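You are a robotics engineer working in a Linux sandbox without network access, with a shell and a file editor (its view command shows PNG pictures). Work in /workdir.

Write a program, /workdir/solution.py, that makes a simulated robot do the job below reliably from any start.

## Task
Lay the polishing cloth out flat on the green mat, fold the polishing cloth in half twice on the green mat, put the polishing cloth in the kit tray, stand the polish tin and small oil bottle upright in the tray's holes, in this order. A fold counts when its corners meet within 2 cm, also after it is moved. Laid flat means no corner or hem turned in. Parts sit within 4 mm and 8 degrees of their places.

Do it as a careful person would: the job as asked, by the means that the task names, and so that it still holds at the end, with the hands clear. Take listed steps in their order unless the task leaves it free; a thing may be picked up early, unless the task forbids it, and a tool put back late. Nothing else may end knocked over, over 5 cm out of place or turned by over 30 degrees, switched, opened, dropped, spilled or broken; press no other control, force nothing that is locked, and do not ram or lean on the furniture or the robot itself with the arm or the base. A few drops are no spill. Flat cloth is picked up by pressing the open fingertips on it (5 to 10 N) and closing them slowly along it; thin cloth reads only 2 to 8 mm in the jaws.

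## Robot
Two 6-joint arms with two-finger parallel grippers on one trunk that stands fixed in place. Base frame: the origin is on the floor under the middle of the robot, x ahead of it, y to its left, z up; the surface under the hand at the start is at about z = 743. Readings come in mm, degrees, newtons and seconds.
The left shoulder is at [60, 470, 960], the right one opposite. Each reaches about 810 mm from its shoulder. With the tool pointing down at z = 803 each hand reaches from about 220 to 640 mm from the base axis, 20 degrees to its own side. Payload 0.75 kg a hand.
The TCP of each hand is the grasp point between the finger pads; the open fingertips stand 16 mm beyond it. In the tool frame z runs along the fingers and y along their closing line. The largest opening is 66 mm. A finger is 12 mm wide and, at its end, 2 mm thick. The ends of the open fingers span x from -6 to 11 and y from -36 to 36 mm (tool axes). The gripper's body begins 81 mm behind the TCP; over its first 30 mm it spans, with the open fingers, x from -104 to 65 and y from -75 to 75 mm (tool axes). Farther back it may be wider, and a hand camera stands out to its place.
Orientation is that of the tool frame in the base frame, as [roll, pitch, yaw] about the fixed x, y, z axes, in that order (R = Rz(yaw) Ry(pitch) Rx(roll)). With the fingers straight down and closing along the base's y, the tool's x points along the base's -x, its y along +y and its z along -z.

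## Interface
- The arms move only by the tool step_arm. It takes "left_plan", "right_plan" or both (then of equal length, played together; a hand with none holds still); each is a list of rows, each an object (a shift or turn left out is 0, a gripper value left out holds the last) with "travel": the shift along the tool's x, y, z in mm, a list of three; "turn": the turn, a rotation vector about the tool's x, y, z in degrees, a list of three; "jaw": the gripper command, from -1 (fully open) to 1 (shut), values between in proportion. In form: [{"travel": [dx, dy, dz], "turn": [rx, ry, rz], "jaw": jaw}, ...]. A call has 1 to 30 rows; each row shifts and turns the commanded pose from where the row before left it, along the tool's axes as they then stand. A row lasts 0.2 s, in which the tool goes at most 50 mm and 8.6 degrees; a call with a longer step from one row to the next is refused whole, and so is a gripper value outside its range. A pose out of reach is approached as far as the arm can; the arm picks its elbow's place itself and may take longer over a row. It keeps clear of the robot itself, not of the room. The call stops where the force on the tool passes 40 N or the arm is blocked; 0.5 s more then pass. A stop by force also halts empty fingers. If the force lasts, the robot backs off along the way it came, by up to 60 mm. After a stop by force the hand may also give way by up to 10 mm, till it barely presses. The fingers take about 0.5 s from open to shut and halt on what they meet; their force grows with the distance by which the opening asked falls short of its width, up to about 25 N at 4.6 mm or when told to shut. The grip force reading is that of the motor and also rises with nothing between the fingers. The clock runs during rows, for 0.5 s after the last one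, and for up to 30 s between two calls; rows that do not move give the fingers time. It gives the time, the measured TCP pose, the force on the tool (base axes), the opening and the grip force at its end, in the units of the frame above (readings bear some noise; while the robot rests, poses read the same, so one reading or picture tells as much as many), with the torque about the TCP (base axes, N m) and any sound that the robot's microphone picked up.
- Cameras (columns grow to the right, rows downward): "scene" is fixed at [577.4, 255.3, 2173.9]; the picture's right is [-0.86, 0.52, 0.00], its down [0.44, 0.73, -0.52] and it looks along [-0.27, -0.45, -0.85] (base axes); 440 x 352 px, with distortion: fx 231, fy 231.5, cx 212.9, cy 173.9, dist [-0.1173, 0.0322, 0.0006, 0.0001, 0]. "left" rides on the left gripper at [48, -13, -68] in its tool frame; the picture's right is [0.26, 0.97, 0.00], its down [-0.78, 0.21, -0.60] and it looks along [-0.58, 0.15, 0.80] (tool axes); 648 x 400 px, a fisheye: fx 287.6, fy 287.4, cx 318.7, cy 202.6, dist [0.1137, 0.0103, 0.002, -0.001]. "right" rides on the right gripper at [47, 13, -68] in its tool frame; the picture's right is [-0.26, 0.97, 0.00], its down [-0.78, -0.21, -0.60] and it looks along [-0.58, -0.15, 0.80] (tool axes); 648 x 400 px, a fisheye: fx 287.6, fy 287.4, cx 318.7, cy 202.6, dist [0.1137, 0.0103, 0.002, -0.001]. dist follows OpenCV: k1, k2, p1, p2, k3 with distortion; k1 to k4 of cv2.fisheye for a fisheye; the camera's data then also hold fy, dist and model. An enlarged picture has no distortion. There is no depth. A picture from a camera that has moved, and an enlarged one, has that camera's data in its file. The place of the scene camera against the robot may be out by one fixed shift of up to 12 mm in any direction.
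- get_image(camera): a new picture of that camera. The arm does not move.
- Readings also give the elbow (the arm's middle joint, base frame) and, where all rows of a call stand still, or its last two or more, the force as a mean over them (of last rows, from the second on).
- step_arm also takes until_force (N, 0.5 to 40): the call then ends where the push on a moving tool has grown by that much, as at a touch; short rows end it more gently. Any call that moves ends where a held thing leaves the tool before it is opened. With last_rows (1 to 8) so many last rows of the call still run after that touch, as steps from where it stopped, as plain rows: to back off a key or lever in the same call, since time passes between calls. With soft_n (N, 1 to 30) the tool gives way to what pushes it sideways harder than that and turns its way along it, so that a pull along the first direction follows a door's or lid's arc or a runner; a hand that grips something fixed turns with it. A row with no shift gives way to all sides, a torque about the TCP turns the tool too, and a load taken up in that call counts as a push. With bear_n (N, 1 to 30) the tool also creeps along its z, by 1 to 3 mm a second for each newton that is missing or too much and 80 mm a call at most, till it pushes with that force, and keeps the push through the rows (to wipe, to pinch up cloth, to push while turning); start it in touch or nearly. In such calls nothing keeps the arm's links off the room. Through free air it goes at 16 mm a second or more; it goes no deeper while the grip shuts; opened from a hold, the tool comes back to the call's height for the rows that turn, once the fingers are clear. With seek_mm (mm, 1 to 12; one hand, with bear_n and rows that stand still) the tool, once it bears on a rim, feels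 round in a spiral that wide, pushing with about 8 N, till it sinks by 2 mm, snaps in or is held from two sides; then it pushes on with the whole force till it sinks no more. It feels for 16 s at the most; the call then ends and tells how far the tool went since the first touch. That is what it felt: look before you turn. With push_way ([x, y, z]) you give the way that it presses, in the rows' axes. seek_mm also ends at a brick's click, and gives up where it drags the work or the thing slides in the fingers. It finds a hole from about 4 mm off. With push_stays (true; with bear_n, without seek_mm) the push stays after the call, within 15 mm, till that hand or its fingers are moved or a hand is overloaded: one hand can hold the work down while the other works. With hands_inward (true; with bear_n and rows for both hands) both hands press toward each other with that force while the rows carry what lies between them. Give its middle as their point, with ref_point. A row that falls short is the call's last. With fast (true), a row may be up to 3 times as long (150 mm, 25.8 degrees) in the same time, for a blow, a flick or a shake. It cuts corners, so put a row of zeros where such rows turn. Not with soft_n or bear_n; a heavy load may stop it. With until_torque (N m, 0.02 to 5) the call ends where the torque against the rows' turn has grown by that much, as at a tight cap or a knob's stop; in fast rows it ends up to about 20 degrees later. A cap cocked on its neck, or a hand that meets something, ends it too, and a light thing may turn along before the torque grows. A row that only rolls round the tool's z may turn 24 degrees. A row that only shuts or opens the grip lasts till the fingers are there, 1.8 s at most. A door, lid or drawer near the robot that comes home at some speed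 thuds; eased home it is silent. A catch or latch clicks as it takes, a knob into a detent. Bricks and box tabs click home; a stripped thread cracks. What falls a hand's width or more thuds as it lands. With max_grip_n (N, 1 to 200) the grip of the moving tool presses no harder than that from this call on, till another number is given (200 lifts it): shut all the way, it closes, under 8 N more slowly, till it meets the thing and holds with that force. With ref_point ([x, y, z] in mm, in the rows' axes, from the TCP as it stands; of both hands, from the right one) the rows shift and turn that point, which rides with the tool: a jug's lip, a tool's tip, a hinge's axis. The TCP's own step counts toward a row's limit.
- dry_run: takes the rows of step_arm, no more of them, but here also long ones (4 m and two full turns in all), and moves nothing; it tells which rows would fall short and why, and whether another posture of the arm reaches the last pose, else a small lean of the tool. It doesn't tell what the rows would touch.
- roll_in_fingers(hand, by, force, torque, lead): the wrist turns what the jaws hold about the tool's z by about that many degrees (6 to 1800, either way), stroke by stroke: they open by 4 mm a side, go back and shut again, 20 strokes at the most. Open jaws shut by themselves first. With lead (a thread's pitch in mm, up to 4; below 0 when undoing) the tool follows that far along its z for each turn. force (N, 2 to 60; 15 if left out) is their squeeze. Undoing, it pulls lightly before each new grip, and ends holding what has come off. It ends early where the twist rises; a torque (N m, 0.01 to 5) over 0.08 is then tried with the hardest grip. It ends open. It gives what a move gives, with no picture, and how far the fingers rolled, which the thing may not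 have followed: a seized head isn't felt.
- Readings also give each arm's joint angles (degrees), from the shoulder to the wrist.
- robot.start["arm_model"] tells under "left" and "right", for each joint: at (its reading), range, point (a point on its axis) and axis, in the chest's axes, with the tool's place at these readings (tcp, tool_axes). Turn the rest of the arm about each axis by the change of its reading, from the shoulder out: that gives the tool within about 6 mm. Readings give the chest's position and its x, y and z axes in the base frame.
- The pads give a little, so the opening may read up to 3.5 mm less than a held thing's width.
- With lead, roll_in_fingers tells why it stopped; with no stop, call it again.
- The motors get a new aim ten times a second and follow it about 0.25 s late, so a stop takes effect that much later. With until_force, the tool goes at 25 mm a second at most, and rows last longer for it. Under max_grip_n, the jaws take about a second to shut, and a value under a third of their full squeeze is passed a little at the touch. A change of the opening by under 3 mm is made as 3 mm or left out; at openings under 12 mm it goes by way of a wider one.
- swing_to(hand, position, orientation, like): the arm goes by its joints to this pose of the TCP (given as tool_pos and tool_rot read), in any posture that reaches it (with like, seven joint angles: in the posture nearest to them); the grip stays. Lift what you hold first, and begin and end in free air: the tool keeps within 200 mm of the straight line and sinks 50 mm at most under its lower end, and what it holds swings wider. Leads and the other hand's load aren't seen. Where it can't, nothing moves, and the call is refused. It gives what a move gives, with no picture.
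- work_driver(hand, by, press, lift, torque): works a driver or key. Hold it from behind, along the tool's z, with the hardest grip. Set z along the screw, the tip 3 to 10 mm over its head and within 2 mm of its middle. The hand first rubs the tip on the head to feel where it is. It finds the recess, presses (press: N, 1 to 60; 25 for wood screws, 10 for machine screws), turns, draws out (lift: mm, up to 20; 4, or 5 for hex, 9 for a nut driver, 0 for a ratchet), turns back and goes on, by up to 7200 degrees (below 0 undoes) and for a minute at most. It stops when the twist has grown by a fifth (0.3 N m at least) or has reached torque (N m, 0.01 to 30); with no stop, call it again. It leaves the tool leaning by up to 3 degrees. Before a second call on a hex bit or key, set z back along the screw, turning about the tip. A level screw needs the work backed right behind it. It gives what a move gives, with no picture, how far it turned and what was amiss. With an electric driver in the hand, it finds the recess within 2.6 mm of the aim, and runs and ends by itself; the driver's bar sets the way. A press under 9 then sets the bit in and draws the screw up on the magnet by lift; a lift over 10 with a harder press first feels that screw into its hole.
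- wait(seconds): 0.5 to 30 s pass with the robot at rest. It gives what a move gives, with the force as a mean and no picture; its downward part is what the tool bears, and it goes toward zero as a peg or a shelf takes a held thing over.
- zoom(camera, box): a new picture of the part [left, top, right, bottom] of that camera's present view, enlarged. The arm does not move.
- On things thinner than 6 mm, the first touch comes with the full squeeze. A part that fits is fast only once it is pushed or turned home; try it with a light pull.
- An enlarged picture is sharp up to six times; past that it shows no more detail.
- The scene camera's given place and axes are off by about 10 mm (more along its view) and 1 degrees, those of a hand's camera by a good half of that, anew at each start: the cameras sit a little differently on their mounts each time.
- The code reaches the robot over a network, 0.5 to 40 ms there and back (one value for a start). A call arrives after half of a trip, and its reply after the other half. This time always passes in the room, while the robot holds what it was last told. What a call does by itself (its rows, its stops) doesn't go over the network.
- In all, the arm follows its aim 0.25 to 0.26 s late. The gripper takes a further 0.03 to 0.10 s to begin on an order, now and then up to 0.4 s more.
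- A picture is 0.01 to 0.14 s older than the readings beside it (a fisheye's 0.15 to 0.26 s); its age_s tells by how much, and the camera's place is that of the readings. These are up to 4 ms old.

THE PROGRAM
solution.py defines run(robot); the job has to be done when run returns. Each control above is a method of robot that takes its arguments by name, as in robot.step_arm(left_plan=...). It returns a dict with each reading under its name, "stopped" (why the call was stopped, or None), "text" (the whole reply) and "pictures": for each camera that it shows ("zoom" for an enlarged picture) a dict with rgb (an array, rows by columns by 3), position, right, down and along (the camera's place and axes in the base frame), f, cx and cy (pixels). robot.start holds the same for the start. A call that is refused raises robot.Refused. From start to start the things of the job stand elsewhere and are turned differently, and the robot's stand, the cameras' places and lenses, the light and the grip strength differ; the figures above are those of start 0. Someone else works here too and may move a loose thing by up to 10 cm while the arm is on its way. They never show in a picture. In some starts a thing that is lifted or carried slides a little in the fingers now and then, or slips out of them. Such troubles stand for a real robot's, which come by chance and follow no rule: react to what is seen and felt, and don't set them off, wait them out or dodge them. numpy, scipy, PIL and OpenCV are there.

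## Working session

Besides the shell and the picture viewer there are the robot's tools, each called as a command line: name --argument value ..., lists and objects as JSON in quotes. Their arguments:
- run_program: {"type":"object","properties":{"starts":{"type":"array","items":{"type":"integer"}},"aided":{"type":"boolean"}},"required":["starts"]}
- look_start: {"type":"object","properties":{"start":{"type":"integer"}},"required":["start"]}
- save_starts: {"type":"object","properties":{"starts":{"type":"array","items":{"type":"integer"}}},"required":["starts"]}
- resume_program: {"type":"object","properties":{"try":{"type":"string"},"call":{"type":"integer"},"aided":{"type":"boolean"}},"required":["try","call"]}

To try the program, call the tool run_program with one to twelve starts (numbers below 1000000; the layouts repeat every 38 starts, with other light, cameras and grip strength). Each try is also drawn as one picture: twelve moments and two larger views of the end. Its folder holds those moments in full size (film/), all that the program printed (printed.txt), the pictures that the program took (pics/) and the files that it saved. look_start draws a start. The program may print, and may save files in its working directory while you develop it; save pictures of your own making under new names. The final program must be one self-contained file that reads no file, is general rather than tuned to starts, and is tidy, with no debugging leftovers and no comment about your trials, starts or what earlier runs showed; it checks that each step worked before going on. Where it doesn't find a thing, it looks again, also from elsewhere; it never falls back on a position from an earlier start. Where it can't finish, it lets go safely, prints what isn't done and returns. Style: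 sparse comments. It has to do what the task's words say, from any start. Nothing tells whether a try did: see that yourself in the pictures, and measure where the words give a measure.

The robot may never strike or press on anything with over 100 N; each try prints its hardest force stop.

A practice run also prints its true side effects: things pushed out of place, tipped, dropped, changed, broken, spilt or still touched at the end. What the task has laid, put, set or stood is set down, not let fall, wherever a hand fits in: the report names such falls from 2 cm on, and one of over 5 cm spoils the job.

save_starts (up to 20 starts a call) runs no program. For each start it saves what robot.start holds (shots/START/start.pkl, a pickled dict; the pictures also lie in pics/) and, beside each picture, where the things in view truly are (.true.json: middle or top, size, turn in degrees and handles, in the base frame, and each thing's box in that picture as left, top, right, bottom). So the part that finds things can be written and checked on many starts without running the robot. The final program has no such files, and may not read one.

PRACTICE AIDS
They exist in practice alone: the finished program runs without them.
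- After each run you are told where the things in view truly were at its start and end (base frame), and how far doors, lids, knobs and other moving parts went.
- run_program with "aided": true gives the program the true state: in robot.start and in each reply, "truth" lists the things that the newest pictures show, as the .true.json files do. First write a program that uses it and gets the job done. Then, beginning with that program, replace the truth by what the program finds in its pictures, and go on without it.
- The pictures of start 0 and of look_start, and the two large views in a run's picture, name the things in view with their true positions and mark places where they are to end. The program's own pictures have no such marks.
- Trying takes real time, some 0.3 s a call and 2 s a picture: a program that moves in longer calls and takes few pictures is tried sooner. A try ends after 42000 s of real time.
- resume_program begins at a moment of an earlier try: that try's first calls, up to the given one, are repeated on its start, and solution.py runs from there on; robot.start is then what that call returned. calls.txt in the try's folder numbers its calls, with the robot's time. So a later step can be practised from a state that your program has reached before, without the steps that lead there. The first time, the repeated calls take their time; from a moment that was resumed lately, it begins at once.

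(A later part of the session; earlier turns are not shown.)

```bash
cd /workdir && cat src/f_cloth.py
```

```text
# ---------------------------------------------------------------- handling the cloth

def bar_poses(rows, grips):
    """Poses of hands that hold the ends of a line; rows: x, y, z, bearing, length, pitch."""
    rows = np.reshape(rows, (-1, 6))
    turns = rot_z(rows[:, 3]) @ turn_about(0, rows[:, 5])
    return {hand: frame(rows[:, :3] + SIDE[hand] * rows[:, 4:5] / 2 * turns[:, :, 0], turns @ grips[hand])
            for hand in HANDS}


class ClothWork:
    """Looks at the cloth, spreads it, folds it and packs it."""

    TRIES = 16
    PINCH_GAP = 20.0
    # how far a pinch's middle lies inside the hem, and how far from a corner
    HEM_DEPTH = 2.5
    CREASE_DEPTH = 13.0
    EAR = 28.0
    # how far the upper half of a hanging fold gains on the crease as it is laid down
    CREEP = 3.0
    # the way of a hem that is folded over: distance short of the other hem, height
    ARC = [(153, 232), (162, 162), (135, 135), (90, 92), (50, 50), (24, 26), (12, 9)]
    # the way of a crease that is laid down: distance from its place, height
    DESCENT = [(205, 180), (195, 160), (135, 125), (38, 30), (0, 11)]

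    def __init__(self, rig):
        self.rig = rig
        self.arms = rig.arms
        self.extent = box_of((0, 0), MAT_HALF - 40)
        self.side = 1 if rig.front[1] > 0 else -1
        self.place = self.best_place()

    def survey(self):
        """The cloth as both hands see it."""
        rig = self.rig
        for spare in (2, 1, 0):
            poses = {hand: arm.home for hand, arm in self.arms.items()}
            for hand in ("right", "left", "right"):
                pose = rig.lookout(hand, self.extent, partner=poses[OTHER[hand]])
                poses[hand] = poses[hand] if pose is None else pose
            rig.swing(poses, dict.fromkeys(HANDS, FULL_GAP))
            views = {hand: rig.look(hand) for hand in HANDS}
            centre = self.extent.mean(0)
            sheets = {hand: ClothMap(view, centre) for hand, view in views.items()}
            if min(sheet.area for sheet in sheets.values()) < 3000:
                self.extent = box_of(centre / 2, MAT_HALF + 60)
                continue
            aimed, self.extent = self.extent, hull_of(Patch(list(sheets.values())).ring, 15)
            missed = max(rig.hidden(hand, poses[hand][None], self.extent, self.arms[OTHER[hand]].goal) for hand in HANDS)
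            if missed == 0 or norm(hull_of(aimed, 0) - self.extent).mean() < 25 or not spare:
                return Patch([ClothMap(rig.zoom(hand, views[hand], hull_of(sheet.points(), 25)), centre)
                              for hand, sheet in sheets.items()])
        raise Failure("the polishing cloth was not found")

    def pinch_options(self, hand, point, inward, turn=0.0, tilt=None):
        """The poses for a pinch at a point with the jaws closing along inward, and their costs.

        The wrist is to have room for a turn afterwards. With a tilt asked for, the jaws keep square and level."""
        arm, yaw = self.arms[hand], bearing(inward) - 90
        skew, roll, leeway = (30, 1.5, 45) if tilt is None else (0, 0, 15)
        flips, skews, tilts = (a.ravel() for a in np.meshgrid([1, -1], np.arange(-skew, skew + 1, 10), np.arange(-42, 43, 6)))
        yaws = yaw + 90 * (1 - flips) + skews
        points = point + 4 * np.sign(tilts)[:, None] * heading(yaws)
        poses = frame(np.c_[points, 1 + 6 * np.abs(np.sin(np.radians(tilts)))],
                      rot_vec(at(roll * heading(yaw), 0)) @ rot_z(yaws) @ rot_y(180 - tilts))
        twists = wrap(yaws - arm.outward(point)) + np.c_[[0, turn + arm.outward(point) + SIDE[hand] * 55]]
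        spare = arm.high[1] - arm.solve(poses)[:, 1]
        costs = ((flips * tilts - (tilt or 0)) / leeway) ** 2 + (skews / 35) ** 2 + ((twists / 160) ** 8).sum(0)
        costs += (np.maximum(12 - spare, 0) / 16) ** 2
        ok = self.rig.clear_above(hand, poses) & (spare > 1.5)
        return poses[ok], costs[ok]

    def pair_option(self, aims):
        """The cost and the poses of the best pinch by both hands."""
        poses, costs = zip(*(self.pinch_options(hand, *aims[hand]) for hand in HANDS))
        left, right = (self.arms[hand].solve(T) for hand, T in zip(HANDS, poses))
        total = np.where(self.rig.apart({"left": left[:, None], "right": right}) > 14, np.add.outer(*costs), np.inf)
        if not np.isfinite(total).any():
            return np.inf, None
        return total.min(), {hand: T[i] for hand, T, i in zip(HANDS, poses, np.unravel_index(total.argmin(), total.shape))}

    def pinch(self, poses, edges, ways, gap=PINCH_GAP, hold=0.0, press=7.0):
        """Presses the open fingertips on hems and closes them; tells whether all hands hold some cloth.

        Each hand has a point of its edge and the way inward, or a corner and also the way along the hem.
        A hand that fails tries again with a deeper bite."""
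        rig, empty = self.rig, dict(poses)

        def above(height):
            return {hand: shifted(T, height * UP) for hand, T in empty.items()}

        rig.withdraw([hand for hand in HANDS if hand not in poses])
        rig.swing(above(65), dict.fromkeys(poses, gap))
        for deeper, roll in ((0, 0), (1, 3), (3, -3), (5, 1)):
            gap += deeper
            for hand, pose in empty.items():
                edge, inward = self.find_edge(hand, edges[hand], ways[hand]), ways[hand][0]
                options = frame(pose[:3, 3] + at(edge - edges[hand] + deeper / 2 * inward, 0),
                                rot_vec(at(-roll * perp(inward), 0)) @ pose[:3, :3] @ rot_y([0, 4, -4, 8, -8]))
                margins = self.arms[hand].margin(shifted(options, at(4 * inward, 0)))
                if margins.max() < -1:
                    raise Failure("a hem was out of reach")
                empty[hand], edges[hand] = options[np.argmax(np.minimum(margins, 2))], edge
            rig.move(above(16), 70, dict.fromkeys(empty, gap), rest=1, close=True)
            rig.trim(empty)
            rig.move(above(0), 30, close=True)
            self.scoop(empty, ways, gap, hold, press)
            empty = {hand: T for hand, T in empty.items() if self.arms[hand].gap < 0.9}
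            if not empty:
                break
            rig.move({hand: shifted(self.arms[hand].target, -12 * UP) for hand in empty}, 50, close=True)
            rig.jaws(empty, [14, gap])
            rig.move({hand: [above(12)[hand], above(55)[hand]] for hand in empty}, 80, close=True)
        return not empty and self.holding(poses)

    def scoop(self, poses, ways, gap, hold, press):
        """Closes the jaws on the mat with the inner fingers all but standing still, and lifts the hands a little."""
        rig, share = self.rig, np.arange(1, 13) / 12
        strides = {hand: at(0.4 * gap * T[:2, 1] * np.round(T[:2, 1] @ ways[hand][0]), 0) for hand, T in poses.items()}
        joints = {hand: self.arms[hand].solve(np.array([shifted(T, k * strides[hand]) for k in share])) for hand, T in poses.items()}
        rig.jaws(poses, [gap] * 2, [press / 2, press])
        rig.follow(joints, dict.fromkeys(poses, gap + (hold - gap) * share[1::2].repeat(2)), press)
        rig.jaws(poses, [hold] * 3, [press, press, 0])
        rig.move({hand: shifted(T, strides[hand] + 20 * UP) for hand, T in poses.items()}, 60, close=True)

    def find_edge(self, hand, guess, ways):
        """The hem or corner below a hand, where its own camera shows it; else the guess."""
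        sheet = ClothMap(self.rig.look(hand), guess)
        corner = sheet.corner(guess, ways, 20) if len(ways) == 2 else None
        guess = guess if corner is None else corner
        return guess + (sheet.border(guess + 24 * sum(ways[1:]), ways[0], 20) or 0) * ways[0]

    def holding(self, hands=HANDS):
        return all(0.3 < self.arms[hand].gap < 15 for hand in hands)

    def carry(self, ways, speed, ease=True):
        """Takes the hands along their ideal ways; tells whether they still hold the cloth."""
        poses = self.rig.steer(ways)
        for _ in range(5):
            stop = self.rig.move(poses, speed, ease=ease)
            # the robot also reports a loss where cloth merely settles in the jaws
            if "left the tool" not in stop or not self.holding(ways):
                break
            done = np.argmin(sum(norm((T - self.arms[hand].pose)[:, :3, 3]) for hand, T in poses.items()))
            poses = {hand: T[done:] for hand, T in poses.items()}
        return not stop and self.holding(ways)

    def attempt(self, step, *arguments):
        """Runs a step and leaves the hands free, whatever comes of it; tells whether it worked."""
        try:
            return step(*arguments)
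        except Failure as failure:
            print("Trying again:", failure)
            return False
        finally:
            self.let_down()

    def let_down(self):
        """Draws what the hands still hold out on the mat, and frees them."""
        holders = [hand for hand in HANDS if self.holding([hand])]
        shut = [hand for hand in HANDS if hand not in holders and self.arms[hand].gap < 15]
        if shut:
            self.rig.jaws(shut, [self.PINCH_GAP])
        if holders:
            self.rig.withdraw([hand for hand in HANDS if hand not in holders])
            points = np.array([self.arms[hand].target[:3, 3] for hand in holders])
            middle = points.mean(0)
            end = self.place + [np.ptp(points[:, 0]) / 2 - 90, 170 * np.mean([SIDE[hand] for hand in holders])]
            shift = at((end - middle[:2]) * min(middle[2] / 250, 1), 15 - middle[2])
            with contextlib.suppress(Failure):
                self.carry({hand: shifted(self.arms[hand].target, shift) for hand in holders}, 120)
            self.release(holders, -np.eye(2)[0] * (middle[2] > 50))
        if holders or shut:
            self.extent = box_of((0, 0), MAT_HALF - 40)

    def release(self, hands, onward):
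        """Opens the jaws, keeping the lower fingertip at its height, and draws them off the cloth."""
        rig = self.rig
        poses = {hand: self.arms[hand].target for hand in hands}
        gaps = np.array([14, 20, 26, 26, 26])
        rig.follow({hand: self.arms[hand].solve(np.array([shifted(T, at(onward * gap / 5, 1 + gap / 2 * abs(T[2, 1]))) for gap in gaps]))
                    for hand, T in poses.items()}, dict.fromkeys(hands, gaps))
        rig.move(rig.steer({hand: [shifted(self.arms[hand].target, at(26 * onward, z)) for z in (3, 60)] for hand in hands}), 70, close=True)

    def best_place(self):
        """The place on the mat for the open cloth's middle from which the hands best take its far corners."""
        free, wanted = MAT_HALF - CLOTH / 2 - 8, self.rig.front - [15, 22 * self.side]

        def cost(place):
            options = [self.pinch_options(hand, place + [CLOTH / 2 + slack, SIDE[hand] * (CLOTH / 2 - self.EAR)], heading(180))
                       for hand in HANDS for slack in (-4, 8)]
            return norm(place - wanted) / 100 + min(sum(costs.min(initial=5) for _, costs in options), 9)

        return min(np.clip(wanted, -free, free) + np.outer(np.arange(0, 90, 15), [0, -self.side]), key=cost)

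    @property
    def bar(self):
        """The line between the hands, as a row for bar_poses."""
        left, right = (self.arms[hand].target[:3, 3] for hand in HANDS)
        return np.r_[(left + right) / 2, 90 + wrap(bearing(left - right) - 90), norm(left - right), 0]

    def hem_pinch(self, views, shunned):
        """The pinch of the best stretch of hem at both ends, how the hands sit on it, and its length."""
        choices = []
        for spots in views:
            first, last, length, worth = spots.runs()
            fresh = np.prod([1 - 0.6 * (norm(spots.points - p) < 15) for p in [(1e3, 1e3), *shunned]], 0)
            ease = {hand: fresh * np.interp(norm(spots.points - arm.root), [590, 660, 715], [1, 0.85, 0])
                    for hand, arm in self.arms.items()}
            for sense, ends in ((1, (first, last)), (-1, (last, first))):
                turns = wrap(90 - bearing(spots.points[ends[0]] - spots.points[ends[1]]))
                score = worth * ease["left"][ends[0]] * ease["right"][ends[1]] * np.interp(np.abs(turns), [0, 95, 120], [1, 0.85, 0])
                for _ in range(5):
                    k = np.argmax(score)
                    holds = {hand: spots.hold(i[k], sense * SIDE[hand]) for hand, i in zip(HANDS, ends)}
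                    choices.append((score[k], sense, holds, length[k]))
                    score = score * (np.abs(first - first[k]) + np.abs(last - last[k]) > 8)
        for score, sense, holds, length in sorted(choices, key=lambda choice: -choice[0]):
            edges, ways = ({hand: hold[k] for hand, hold in holds.items()} for k in (0, 1))
            yaws = {hand: bearing(sense * perp(ways[hand][0])) for hand in HANDS}
            cost, poses = self.pair_option({
                hand: (edges[hand] + [self.HEM_DEPTH, self.EAR][:len(ways[hand])] @ ways[hand], ways[hand][0], wrap(90 - yaw))
                for hand, yaw in yaws.items()})
            if cost < 2.5 and score > 0.02:
                return poses, edges, ways, {hand: rot_z(-yaws[hand]) @ T[:3, :3] for hand, T in poses.items()}, length
        return None

    def lay_out(self, poses, edges, ways, grips, length):
        """Hangs the cloth by a hem, draws that taut, and lays the cloth down toward the robot."""
        if not self.pinch(poses, edges, ways):
            return False
        end = self.place - [CLOTH / 2 - 16, 0]
        first, span = self.bar, max(min(length, 270) - 20, self.bar[4] - 10)
        aside = max(abs(end[1] - arm.root[1]) for arm in self.arms.values()) - span / 2
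        reach = np.sqrt(np.interp(span, [120, 250], [720, 755]) ** 2 - aside ** 2)
        start = np.array([min(end[0] + 410, self.arms["left"].root[0] + reach), end[1]])
        top = np.r_[start, CLOTH + 35, 90, span, 0]
        share = np.linspace(0, 1, 9)[1:, None] ** [1.8, 1, 0.7, 1, 1, 1]
        if not self.carry(bar_poses(first + share * (top - first), grips), 150):
            return False
        taut = span
        while span < taut + 10 and span < 400:
            span += 22
            if not self.carry(bar_poses([*top[:4], span, 0], grips), 60, False):
                return False
            taut = norm((self.arms["left"].pose - self.arms["right"].pose)[:3, 3])
        hang = np.hypot(CLOTH, CLOTH - min(taut + 20, CLOTH)) + max(taut - CLOTH, 0) / 2
        way = [(start[0] - 5, min(hang + 5, top[2]), 0), (start[0] - 100, hang - 45, 0), (end[0] + 55, 32, -35), (end[0], 11, -35)]
        if not self.carry(bar_poses([(x, end[1], z, 90, taut + 2, pitch) for x, z, pitch in way], grips), 110):
            return False
        self.release(HANDS, np.array([-1.0, 0.0]))
        self.extent = box_of(self.place, [CLOTH / 2 + 15] * 2)
        return True

    def corner_pinch(self, views, shunned):
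        """The best pinch by one hand, at a corner if there is one."""
        choices = []
        for spots, (hand, arm) in itertools.product(views, self.arms.items()):
            score = (0.02 + spots.grade) * (0.3 + ndimage.maximum_filter1d(spots.corner, 11, mode="wrap"))
            score *= np.prod([1 - 0.6 * (norm(spots.points - p) < 15) for p in [(1e3, 1e3), *shunned]], 0)
            score *= np.interp(norm(spots.points - arm.root), [400, 590, 700], [1, 0.9, 0])
            for i in np.argsort(-score)[:12:4]:
                poses, costs = self.pinch_options(hand, spots.points[i] + self.HEM_DEPTH * spots.inward[i], spots.inward[i])
                if len(poses):
                    choices.append((score[i], hand, poses[np.argmin(costs)], spots.points[i], spots.inward[[i]]))
        if not choices:
            raise Failure("the polishing cloth is out of reach")
        return max(choices, key=lambda choice: choice[0])[1:]

    def trail(self, hand, pose, edge, ways, gap=PINCH_GAP):
        """Hangs the cloth from one hand and draws it out along the mat, to bring other hems to light."""
        if self.pinch({hand: pose}, {hand: edge}, {hand: ways}, gap=gap):
            arm = self.arms[hand]
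            points = [at(edge, 250), at(arm.root + 700 * unit(self.place + [40, 0] - arm.root), 440),
                      at(self.place + [-90, SIDE[hand] * 150], 75)]
            self.carry({hand: [hand_pose(p, arm.outward(p)) for p in points]}, 150)

    def unpack(self, point, tray):
        """Takes the cloth out of the tray again, by a pinch near this point."""
        inside = np.clip((apply(np.linalg.inv(tray), at(point, 0)) - WELL)[:2], 45 - WELL_HALF, WELL_HALF - 45)
        point = apply(tray, WELL + at(inside, TRAY_FLOOR + 1))
        hand = self.rig.nearer(point)
        yaw = self.arms[hand].outward(point)
        with self.rig.touching("tray"):
            self.trail(hand, hand_pose(point, yaw), point[:2], heading([yaw + 90]), 44)

    def spread(self):
        """Works the cloth till it lies flat on the mat."""
        shunned, areas = [], []
        for attempt in range(self.TRIES):
            patch = self.survey()
            if patch.unevenness < 1 + 0.03 * attempt and (np.abs(patch.ring) < MAT_HALF + 3).all():
                return patch
            views = [Spots(*patch.sheets), Spots(*patch.sheets[::-1])]
            areas.append(patch.area / CLOTH ** 2)
            stuck = len(areas) > 2 and max(areas[-2:]) < min(areas[-3] + 0.04, 0.75)
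            plan = None if stuck else self.hem_pinch(views, shunned)
            if plan is None:
                plan = self.corner_pinch(views, shunned)
                self.attempt(self.trail, *plan)
                areas, shunned = [], [*shunned, plan[2]]
            elif self.attempt(self.lay_out, *plan):
                shunned = []
            else:
                areas, shunned = [], shunned + [T[:2, 3] for T in plan[0].values()]
        raise Failure("the polishing cloth could not be laid flat")

    def corners_pinch(self, patch):
        """The pinch of the open cloth's far corners, or else of its near ones."""
        for side, indices in ((np.argmin(patch.inward[:, 0]), [-3, 0]), (np.argmax(patch.inward[:, 0]), [0, -3])):
            corners = dict(zip(HANDS, patch.corners[side + np.array(indices)]))
            ways = {hand: np.array([patch.inward[side], unit(corners[OTHER[hand]] - corners[hand])]) for hand in HANDS}
            _, poses = self.pair_option({hand: (corners[hand] + [self.HEM_DEPTH, self.EAR] @ ways[hand], ways[hand][0])
                                         for hand in HANDS})
            if poses:
                return poses, corners, ways
        raise Failure("the corners of the polishing cloth are out of reach")

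    def fold_over(self, patch):
        """Takes two corners and lays them on the other two."""
        poses, corners, ways = self.corners_pinch(patch)
        if not self.pinch(poses, corners, ways):
            return False
        first, sense = self.bar, np.sign(ways["left"][0, 0])
        grips = {hand: rot_z(-first[3]) @ T[:3, :3] for hand, T in poses.items()}
        aside = sense * (first[:2] - np.mean(list(corners.values()), 0)) @ heading(first[3])
        onward = sense * heading(0)
        end = np.clip(self.rig.front - [28, 30 * self.side], [97, 175] - MAT_HALF, MAT_HALF - [97, 175]) + CLOTH / 4 * onward

        def fold(arc, pitch, *pace):
            rows = [(*end + aside * perp(onward) - short * onward, z, bearing(sense * perp(onward)), first[4] - 1, sense * pitch)
                    for short, z in arc]
            return self.carry(bar_poses(rows, grips), *pace)

        if not fold(self.ARC[:1], 0, 100):
            return False
        width = patch.sides[np.argmin(patch.inward @ onward)]
        end, onward = fit_end([ClothMap(self.rig.look(hand), end) for hand in HANDS], end, onward, width)
        if not fold(self.ARC[1:-1], 10, 90):
            return False
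        self.rig.trim(HANDS)
        if not fold(self.ARC[-1:], 10, 40, False):
            return False
        self.release(HANDS, 0.4 * onward)
        self.extent = box_of(end - CLOTH / 4 * onward, [CLOTH / 4 + 20, CLOTH / 2 + 20])
        return True

    def fold_hanging(self, patch):
        """Lifts the cloth by the ends of the crease, so that the halves hang side by side, and lays them down."""
        side = np.argmax(self.side * patch.inward[:, 1])
        lengthwise = perp(unit(patch.inward[side - 1] - patch.inward[side - 3]))
        edges, ways = ({hand: values[side - 2 + SIDE[hand]] for hand in HANDS} for values in (patch.middles, patch.inward[:, None]))
        _, poses = self.pair_option({hand: (edges[hand] + self.CREASE_DEPTH * ways[hand][0] + self.CREEP * patch.inward[side],
                                            lengthwise, -90 * self.side, self.side * 24 + SIDE[hand] * 12) for hand in HANDS})
        if not poses or not self.pinch(poses, edges, ways, 60, 5.2, 3.5):
            return False
        first = self.bar
        grips = {hand: rot_z(-first[3]) @ T[:3, :3] for hand, T in poses.items()}
        centre = self.rig.front + [0, 15 - 15 * self.side]
        rows = [(centre[0] + short - CLOTH / 4 + 16, centre[1], z, 90, first[4] + 1, -35) for short, z in self.DESCENT]
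        for row in ((*first[:2], 185, *first[3:]), rows[0]):
            if not self.carry(bar_poses(row, grips), 90):
                return False
            self.rig.pause(1.0)
        if not self.carry(bar_poses(rows[1:], grips), 60):
            return False
        self.release(HANDS, heading(180))
        self.extent = box_of(centre, [CLOTH / 4 + 20] * 2)
        return True

    def pack(self, patch, tray):
        """Draws the folded cloth by the middle of its last fold over the tray's rim into the well."""
        rig, well = self.rig, apply(tray, WELL)[:2]
        hand = rig.nearer(well)
        side = np.argmax(patch.inward[:, 0])
        edge, inward = patch.middles[side], patch.inward[side]
        poses, costs = self.pinch_options(hand, edge + 9 * inward, inward, 90, 0)
        if not len(poses) or not self.pinch({hand: poses[np.argmin(costs)]}, {hand: edge}, {hand: inward[None]}, 46, press=10):
            return False
        grip = rot_z(-bearing(-inward)) @ self.arms[hand].target[:3, :3]
        across = tray[:2, 1] * np.sign(tray[:2, 1] @ (well - patch.centre))
        bends = np.array([patch.centre, patch.centre - 70 * inward, well - 0.85 * norm(well - patch.centre) * across, well - 120 * across, well])
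        track = BPoly(bends[:, None], [0, 1])
        share = np.linspace(0, 1, 12)[1:]
        ahead = unit(track(share, 1))
        points = track(share) + (norm(edge - patch.centre) - 24) * ahead
        runs, marks = (points - points[-1]) @ across, [-450, -255, -175, -60, 0]
        heights = np.interp(runs, marks, [30, 57, 105, 100, TRAY_FLOOR + 16])
        # with the fingertips leading, the layers stay equally taut
        pitches = np.interp(runs, marks, [-15, -35, -35, -35, -15])
        with rig.touching("tray"):
            laid = self.carry({hand: frame(np.c_[points, heights], rot_z(bearing(ahead)) @ rot_y(pitches) @ grip)}, 120)
            self.release([hand], 0.4 * across)
        return laid
```

```bash
cd /workdir && cat src/g_kitsight.py src/h_kit.py
```

```text
# ---------------------------------------------------------------- seeing the kit

BENCH = -3.0
TRAY_TOP = 27.0
TRAY_FLOOR = 2.0
HOLE_DEPTH = 14.0
TRAY_HALF = np.array([155.0, 116.0])
WELL = np.array([-39.0, 0.0, 0.0])
WELL_HALF = np.array([110.0, 110.0])


class Part:
    """A round thing that stands upright, known by the colours along some of its rings."""

    def __init__(self, name, radius, height, grip, hole, play, rings):
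        self.name, self.radius, self.height, self.grip = name, radius, height, grip
        self.hole, self.play, self.rings = at(hole, TRAY_TOP), play, rings

    def find(self, view, near=None, within=25.0, held=False):
        """The middle of the part's foot, or None."""
        red = np.clip((-view.over_red - 0.25) / 0.6, 0, 1) * (view.over_blue < 0.7)
        brown = np.clip((-view.over_red - 0.12) / 0.25, 0, 1) * np.clip((view.over_red + 1.2) / 0.2, 0, 1)
        grey = np.exp(-(view.over_red ** 2 + (view.over_blue - 0.15) ** 2) / 0.2 ** 2)
        layers = {"red": red, "brown": brown, "grey": grey}
        layers.update({"not " + colour: 1 - layer for colour, layer in layers.items()})

        def score(feet, _=None):
            facing = bearing(view.pose[:3, 3] - feet)[:, None]
            shares = []
            for colour, rings in self.rings.items():
                z, radius, angle = np.array([(z, radius, side * angle) for z, radius, *arc in rings
                                             for angle in np.arange(*arc, 12) for side in (-1, 1)]).T
                ring = radius[:, None] * heading(facing + angle)
                points = feet[:, None] + np.dstack([ring, np.broadcast_to(z, ring.shape[:2])])
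                shares.append(view.sample(layers[colour], points).mean(1))
            return np.prod(shares, 0)

        colour, rings = next(iter(self.rings.items()))
        level = BENCH if near is None else near[2]
        seen = view.ground(np.argwhere(grow(layers[colour] > 0.7, 3))[::3, ::-1], level + rings[0][0])
        cells = np.unique(np.round(seen[norm(seen - view.pose[:3, 3]) < 700, :2] / 12), axis=0)
        cells = np.unique((4 * cells[:, None] + np.argwhere(np.ones((9, 9))) - 4).reshape(-1, 2), axis=0)
        feet = np.c_[3 * cells, np.where((near is None) & (np.abs(3 * cells) < MAT_HALF).all(1), 0, level)]
        feet = feet if near is None else feet[norm(feet - near) < within]
        if not len(feet):
            return None
        foot, quality = climb(score, feet[np.argmax(score(feet))], [1, 1, 1.5 * held], [1.5, 1, 0.6, 0.4, 0.2])
        return foot if quality > (0.36 if near is None else 0.2) else None


# rings by colour: height, radius, and arc to either side of the direction toward the camera
TIN = Part("polish tin", 27.5, 28.0, 17.0, (111.3, 72.5), 2.0, {
    "red": [(28, 21, 6, 180), (28, 23, 6, 180), (28, 23.9, 6, 180)],
    "not red": [(28, 24.9, 6, 180), (28, 26, 6, 180)]})
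BOTTLE = Part("small oil bottle", 16.0, 75.0, 30.0, (111.3, -82.0), 1.5, {
    "brown": [(55, 12.5, 6, 115), (60, 10.8, 6, 100), (48.5, 15.5, 6, 55)],
    "grey": [(75, 8.6, 6, 180), (64.5, 9.2, 6, 75), (45.5, 16, 6, 55), (43, 16, 6, 55)],
    "not grey": [(75, 10.3, 114, 180), (61.5, 9.8, 6, 70)],
    "not brown": [(50, 16.5, 70, 130), (45.5, 16, 6, 60), (64, 9.2, 6, 75)]})


def tray_edges(eye):
    """Points on the tray's edges in its own frame, the way off the wood, and which are its outline."""
    points, normals = [], []
    for centre, half in ((np.zeros(2), TRAY_HALF), (WELL[:2], -WELL_HALF)):
        for normal in np.round(heading(np.arange(4) * 90)):
            points.append(centre + half * (normal + perp(normal) * np.linspace(-0.95, 0.95, 30)[:, None]))
            normals.append(np.tile(normal, (30, 1)))
    for part in (TIN, BOTTLE):
        normals.append(heading(np.arange(30) * 12))
        points.append(part.hole[:2] - (part.radius + part.play) * normals[-1])
    points, normals = np.vstack(points), np.vstack(normals)
    outline = np.arange(len(points)) < 120
    walls = outline & (((eye[:2] - points) * normals).sum(1) > 0)
    return np.c_[points, np.where(walls, BENCH, TRAY_TOP)], np.c_[normals, np.zeros(len(points))], outline


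def fit_tray(view, guess, scales, steps):
    """The tray's pose near a guess, and the share of its edges that are seen there."""
    points, normals, outline = tray_edges(apply(np.linalg.inv(guess), view.pose[:3, 3]))

    def score(moves, step):
        poses = guess @ frame(moves[:, :3], rot_z(moves[:, 3]))
        sides = [(points + side * max(0.7 * step, 0.5) * normals) @ np.swapaxes(poses[:, :3, :3], 1, 2)
                 + poses[:, None, :3, 3] for side in (-1, 1)]
        colour = np.diff([view.sample(view.over_red, side[:, outline]) for side in sides], axis=0)[0]
        shade = -np.diff([view.sample(view.light, side[:, ~outline]) for side in sides], axis=0)[0]
        return np.tanh(np.maximum(np.c_[colour, shade], 0) / 0.2).mean(1)

    move, quality = climb(score, np.zeros(4), scales, steps)
    return guess @ frame(at(move, 0), rot_z(move[3])), quality


def find_tray(view):
    """The tray's pose, with x toward its holes, from a view of all of it; or None."""
    wood = shrink((np.hypot(view.over_red + 0.17, 0.6 * (view.over_blue - 0.36)) < 0.15) & (view.light > 3.9), 1)
    if not wood.any():
        return None
    labels, _ = ndimage.label(grow(wood, 5))
    pixels = np.argwhere(grow(wood & (labels == np.argmax(np.bincount(labels[wood]))), 1))[:, ::-1]
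    centre, size, angle = cv2.minAreaRect(view.ground(pixels, TRAY_TOP)[:, :2].astype(np.float32))
    if np.abs(np.sort(size)[::-1] - 2 * TRAY_HALF).max() > 35:
        return None
    fits = [fit_tray(view, frame(at(centre, 0), rot_z(angle + 90 * (size[1] > size[0]) + turn)),
                     [1, 1, 0, 0.25], [5, 3, 1.5, 0.8, 0.4]) for turn in (0, 180)]
    pose, quality = max(fits, key=lambda fit: fit[1])
    return pose if quality > 0.25 else None
# ---------------------------------------------------------------- packing the tin and the bottle

class KitWork:
    """Finds the tray and the parts, and stands the parts in their holes."""

    # where to look, in turn: middle and half size
    AREAS = [((0, 310), (230, 60)), ((0, -370), (200, 130)), ((0, 0), (230, 230)), ((-130, 330), (130, 130)),
             ((150, 330), (150, 130)), ((-80, -420), (170, 200)), ((100, -420), (220, 200)), ((300, 0), (90, 300))]

    def __init__(self, rig):
        self.rig = rig
        self.arms = rig.arms
        self.feet = {}
        self.tray = None
        self.relay = at(np.clip(rig.front - [70, 0], 60 - MAT_HALF, MAT_HALF - 60), 0)

    def views(self, areas):
        for centre, half in areas:
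            hand = self.rig.nearer(centre)
            self.rig.withdraw([OTHER[hand]])
            view = self.rig.inspect(hand, box_of(centre, half))
            if view:
                yield view

    def note(self, part, foot):
        self.feet[part] = foot
        self.rig.things[part.name] = (foot[:2], np.full(2, part.radius), foot[2] + part.height)

    def locate(self, *parts):
        """Looks for the parts where they were last seen, then all over the bench."""
        missing = list(parts)
        for view in self.views([(self.feet[part], (110, 110)) for part in parts if part in self.feet] + self.AREAS):
            for part in missing[:]:
                foot = part.find(view)
                if foot is not None:
                    self.note(part, foot)
                    missing.remove(part)
            if not missing:
                return
        raise Failure(f"the {missing[0].name} was not found standing on the bench")

    def locate_tray(self):
        last = [] if self.tray is None else [(self.tray[:2, 3], self.rig.things["tray"][1] + 27)]
        for view in self.views(last + sorted(self.AREAS, key=lambda area: area[0][1] >= 0)):
            self.tray = find_tray(view)
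            if self.tray is not None:
                self.rig.things["tray"] = (self.tray[:2, 3], np.abs(self.tray[:2, :2]) @ TRAY_HALF - 12, TRAY_TOP)
                return
        raise Failure("the kit tray was not found")

    def grip_poses(self, hand, part, goal):
        """Hand poses that hold the part where it stands and with its foot at goal; or None."""
        arm, rise = self.arms[hand], part.grip * UP
        turns, tilts = (a.ravel() for a in np.meshgrid(np.arange(-120, 121, 15), np.arange(0, 41, 5)))
        picks = hand_pose(self.feet[part] + rise, arm.outward(self.feet[part]) + turns, tilts)
        drops = hand_pose(goal + rise, arm.outward(goal), tilts)
        self.rig.things.pop(part.name)
        ok = self.rig.clear_above(hand, picks) & self.rig.clear_above(hand, drops)
        cost = tilts / 10 + (turns / 70) ** 2 - np.minimum(self.rig.room(hand, arm.solve(picks)), 45) / 8
        self.note(part, self.feet[part])
        best = np.argmin(cost + 99 * ~ok)
        return (picks[best], drops[best]) if ok[best] else None

    def grasp(self, hand, part, pose):
        """Grips the part; returns its foot's place in the hand, or None."""
        rig, arm = self.rig, self.arms[hand]
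        over = shifted(pose, (part.height - part.grip + 14) * UP)
        rig.swing({hand: shifted(over, 45 * UP)}, {hand: FULL_GAP})
        rig.settle(hand, over, 3)
        foot = part.find(rig.look(hand, learn=False), self.feet[part], 15)
        if foot is None:
            return None
        rig.things.pop(part.name)
        rig.settle(hand, shifted(over, foot - self.feet[part]), 1.2)
        if rig.move({hand: shifted(pose, foot - self.feet[part])}, 50, close=True):
            return None
        rig.jaws([hand], 2 * part.radius + np.array([8, 4, 0, -10, -10]))
        return apply(np.linalg.inv(arm.pose), foot) if self.holding(hand, part) else None

    def holding(self, hand, part):
        return abs(self.arms[hand].gap - 2 * part.radius + 1.5) < 5

    def carry(self, hand, part, inhand, pose):
        """Carries the part just clear of everything till the hand is 12 mm above this pose."""
        rig, first = self.rig, self.arms[hand].target
        start, end = apply(first, inhand), apply(pose, inhand)
        ways = []
        for via in [(start + end) / 2, *ring_of(start, 80), *ring_of(end, 80)]:
            feet = np.vstack([np.linspace(a, b, int(norm(b - a) / 15) + 2) for a, b in ((start, via), (via, end))])
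            tops = [top * (norm(np.maximum(np.abs(feet[:, :2] - centre) - half, 0)) < part.radius + 18)
                    for centre, half, top in rig.things.values()]
            feet[:, 2] = ndimage.maximum_filter1d(np.max(tops, 0), 3) + 12
            run = np.r_[0, np.cumsum(norm(np.diff(feet, axis=0)))]
            turns = rot_z(wrap(bearing(pose[:, 1]) - bearing(first[:, 1])) * np.clip((run - 50) / max(run[-1] - 90, 1), 0, 1))
            poses = frame(feet, turns @ first[:3, :3]) @ frame(-inhand)
            ways.append((feet[:, 2].sum() + 20 * feet[:, 2].max() + 1e4 * (~rig.feasible({hand: poses})).sum(), poses))
        stopped = rig.move({hand: min(ways, key=lambda way: way[0])[1]}, 110, ease=True)
        self.feet[part] = apply(self.arms[hand].pose, inhand)
        return not stopped and self.holding(hand, part)

    def set_down(self, hand, part, inhand, pose):
        """Stands the held part on the mat, where both hands reach it."""
        if not self.carry(hand, part, inhand, pose):
            return False
        self.rig.move({hand: shifted(pose, 7 * UP)}, 30)
        self.rig.trim([hand])
        self.rig.move({hand: shifted(pose, -1.5 * UP)}, 20)
        self.feet[part] = at(apply(self.arms[hand].pose, inhand), 0)
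        return True

    def insert(self, hand, part, inhand):
        """Lowers the part from just above its hole into it; tells whether it went down."""
        rig, arm = self.rig, self.arms[hand]
        for attempt in range(4):
            view = rig.look(hand, learn=False)
            foot = part.find(view, apply(arm.pose, inhand), 15, held=True)
            tray, quality = fit_tray(view, self.tray, [1, 1, 0, 0], [1.5, 0.8, 0.4, 0.2])
            if quality < 0.1 or not self.holding(hand, part):
                return False
            inhand = inhand if foot is None else apply(np.linalg.inv(arm.pose), foot)
            rim = shifted(arm.target, apply(tray, part.hole) - apply(arm.target, inhand))
            rig.settle(hand, shifted(rim, 5 * UP), 0.7)
            rig.move({hand: shifted(rim, -7 * UP)}, 20, close=True)
            if arm.pose[2, 3] > rim[2, 3] - 3.5 and attempt:
                rig.seek(hand)
            if arm.pose[2, 3] < rim[2, 3] - 3.5:
                rig.move({hand: shifted(rim, -(HOLE_DEPTH + 2) * UP)}, 20, close=True)
                if arm.pose[2, 3] < rim[2, 3] - HOLE_DEPTH + 5:
                    return True
            rig.move({hand: shifted(rim, 12 * UP)}, 40, close=True)
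        return False

    def let_go(self, hand, part):
        pose = self.arms[hand].target
        self.rig.jaws([hand], [2 * part.radius + 1, 2 * part.radius + 7, FULL_GAP])
        self.rig.move({hand: shifted(pose, (part.height - part.grip + 35) * UP)}, 70, ease=True, close=True)
        self.rig.trim([hand])
        self.note(part, self.feet[part])

    def seated(self, part, view):
        """Whether the view shows the part on the floor of its hole."""
        tray, _ = fit_tray(view, self.tray, [1, 1, 0, 0], [1.5, 0.8, 0.4])
        seat = apply(tray, part.hole) - HOLE_DEPTH * UP
        foot = part.find(view, seat)
        return foot is not None and norm(foot - seat) < part.play + 2

    def stow(self, part):
        """Stands the part in its hole, by way of the mat if the tray's hand cannot reach it."""
        self.locate(part)
        for _ in range(8):
            packer = self.rig.nearer(self.tray[:2, 3])
            hand = packer if self.grip_poses(packer, part, self.relay) else OTHER[packer]
            if hand == packer:
                self.locate_tray()
            hole = apply(self.tray, part.hole)
            poses = self.grip_poses(hand, part, hole if hand == packer else self.relay)
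            if poses is None:
                raise Failure(f"the {part.name} is out of reach")
            self.rig.withdraw([OTHER[hand]])
            inhand = self.grasp(hand, part, poses[0])
            placed = inhand is not None
            if placed and hand == packer:
                placed = self.carry(hand, part, inhand, poses[1])
                if placed and self.insert(hand, part, inhand):
                    self.feet[part] = hole - HOLE_DEPTH * UP
                elif placed:
                    turn = rot_z(self.arms[hand].outward(self.relay) - self.arms[hand].outward(hole))
                    placed = self.set_down(hand, part, inhand, frame(self.relay + part.grip * UP, turn @ poses[1][:3, :3]))
            elif placed:
                placed = self.set_down(hand, part, inhand, poses[1])
            self.let_go(hand, part)
            view = self.rig.look(hand, learn=False)
            self.rig.withdraw([hand])
            if self.seated(part, view):
                return
            if not placed:
                self.locate(part)
        raise Failure(f"the {part.name} could not be stood in its hole")
```

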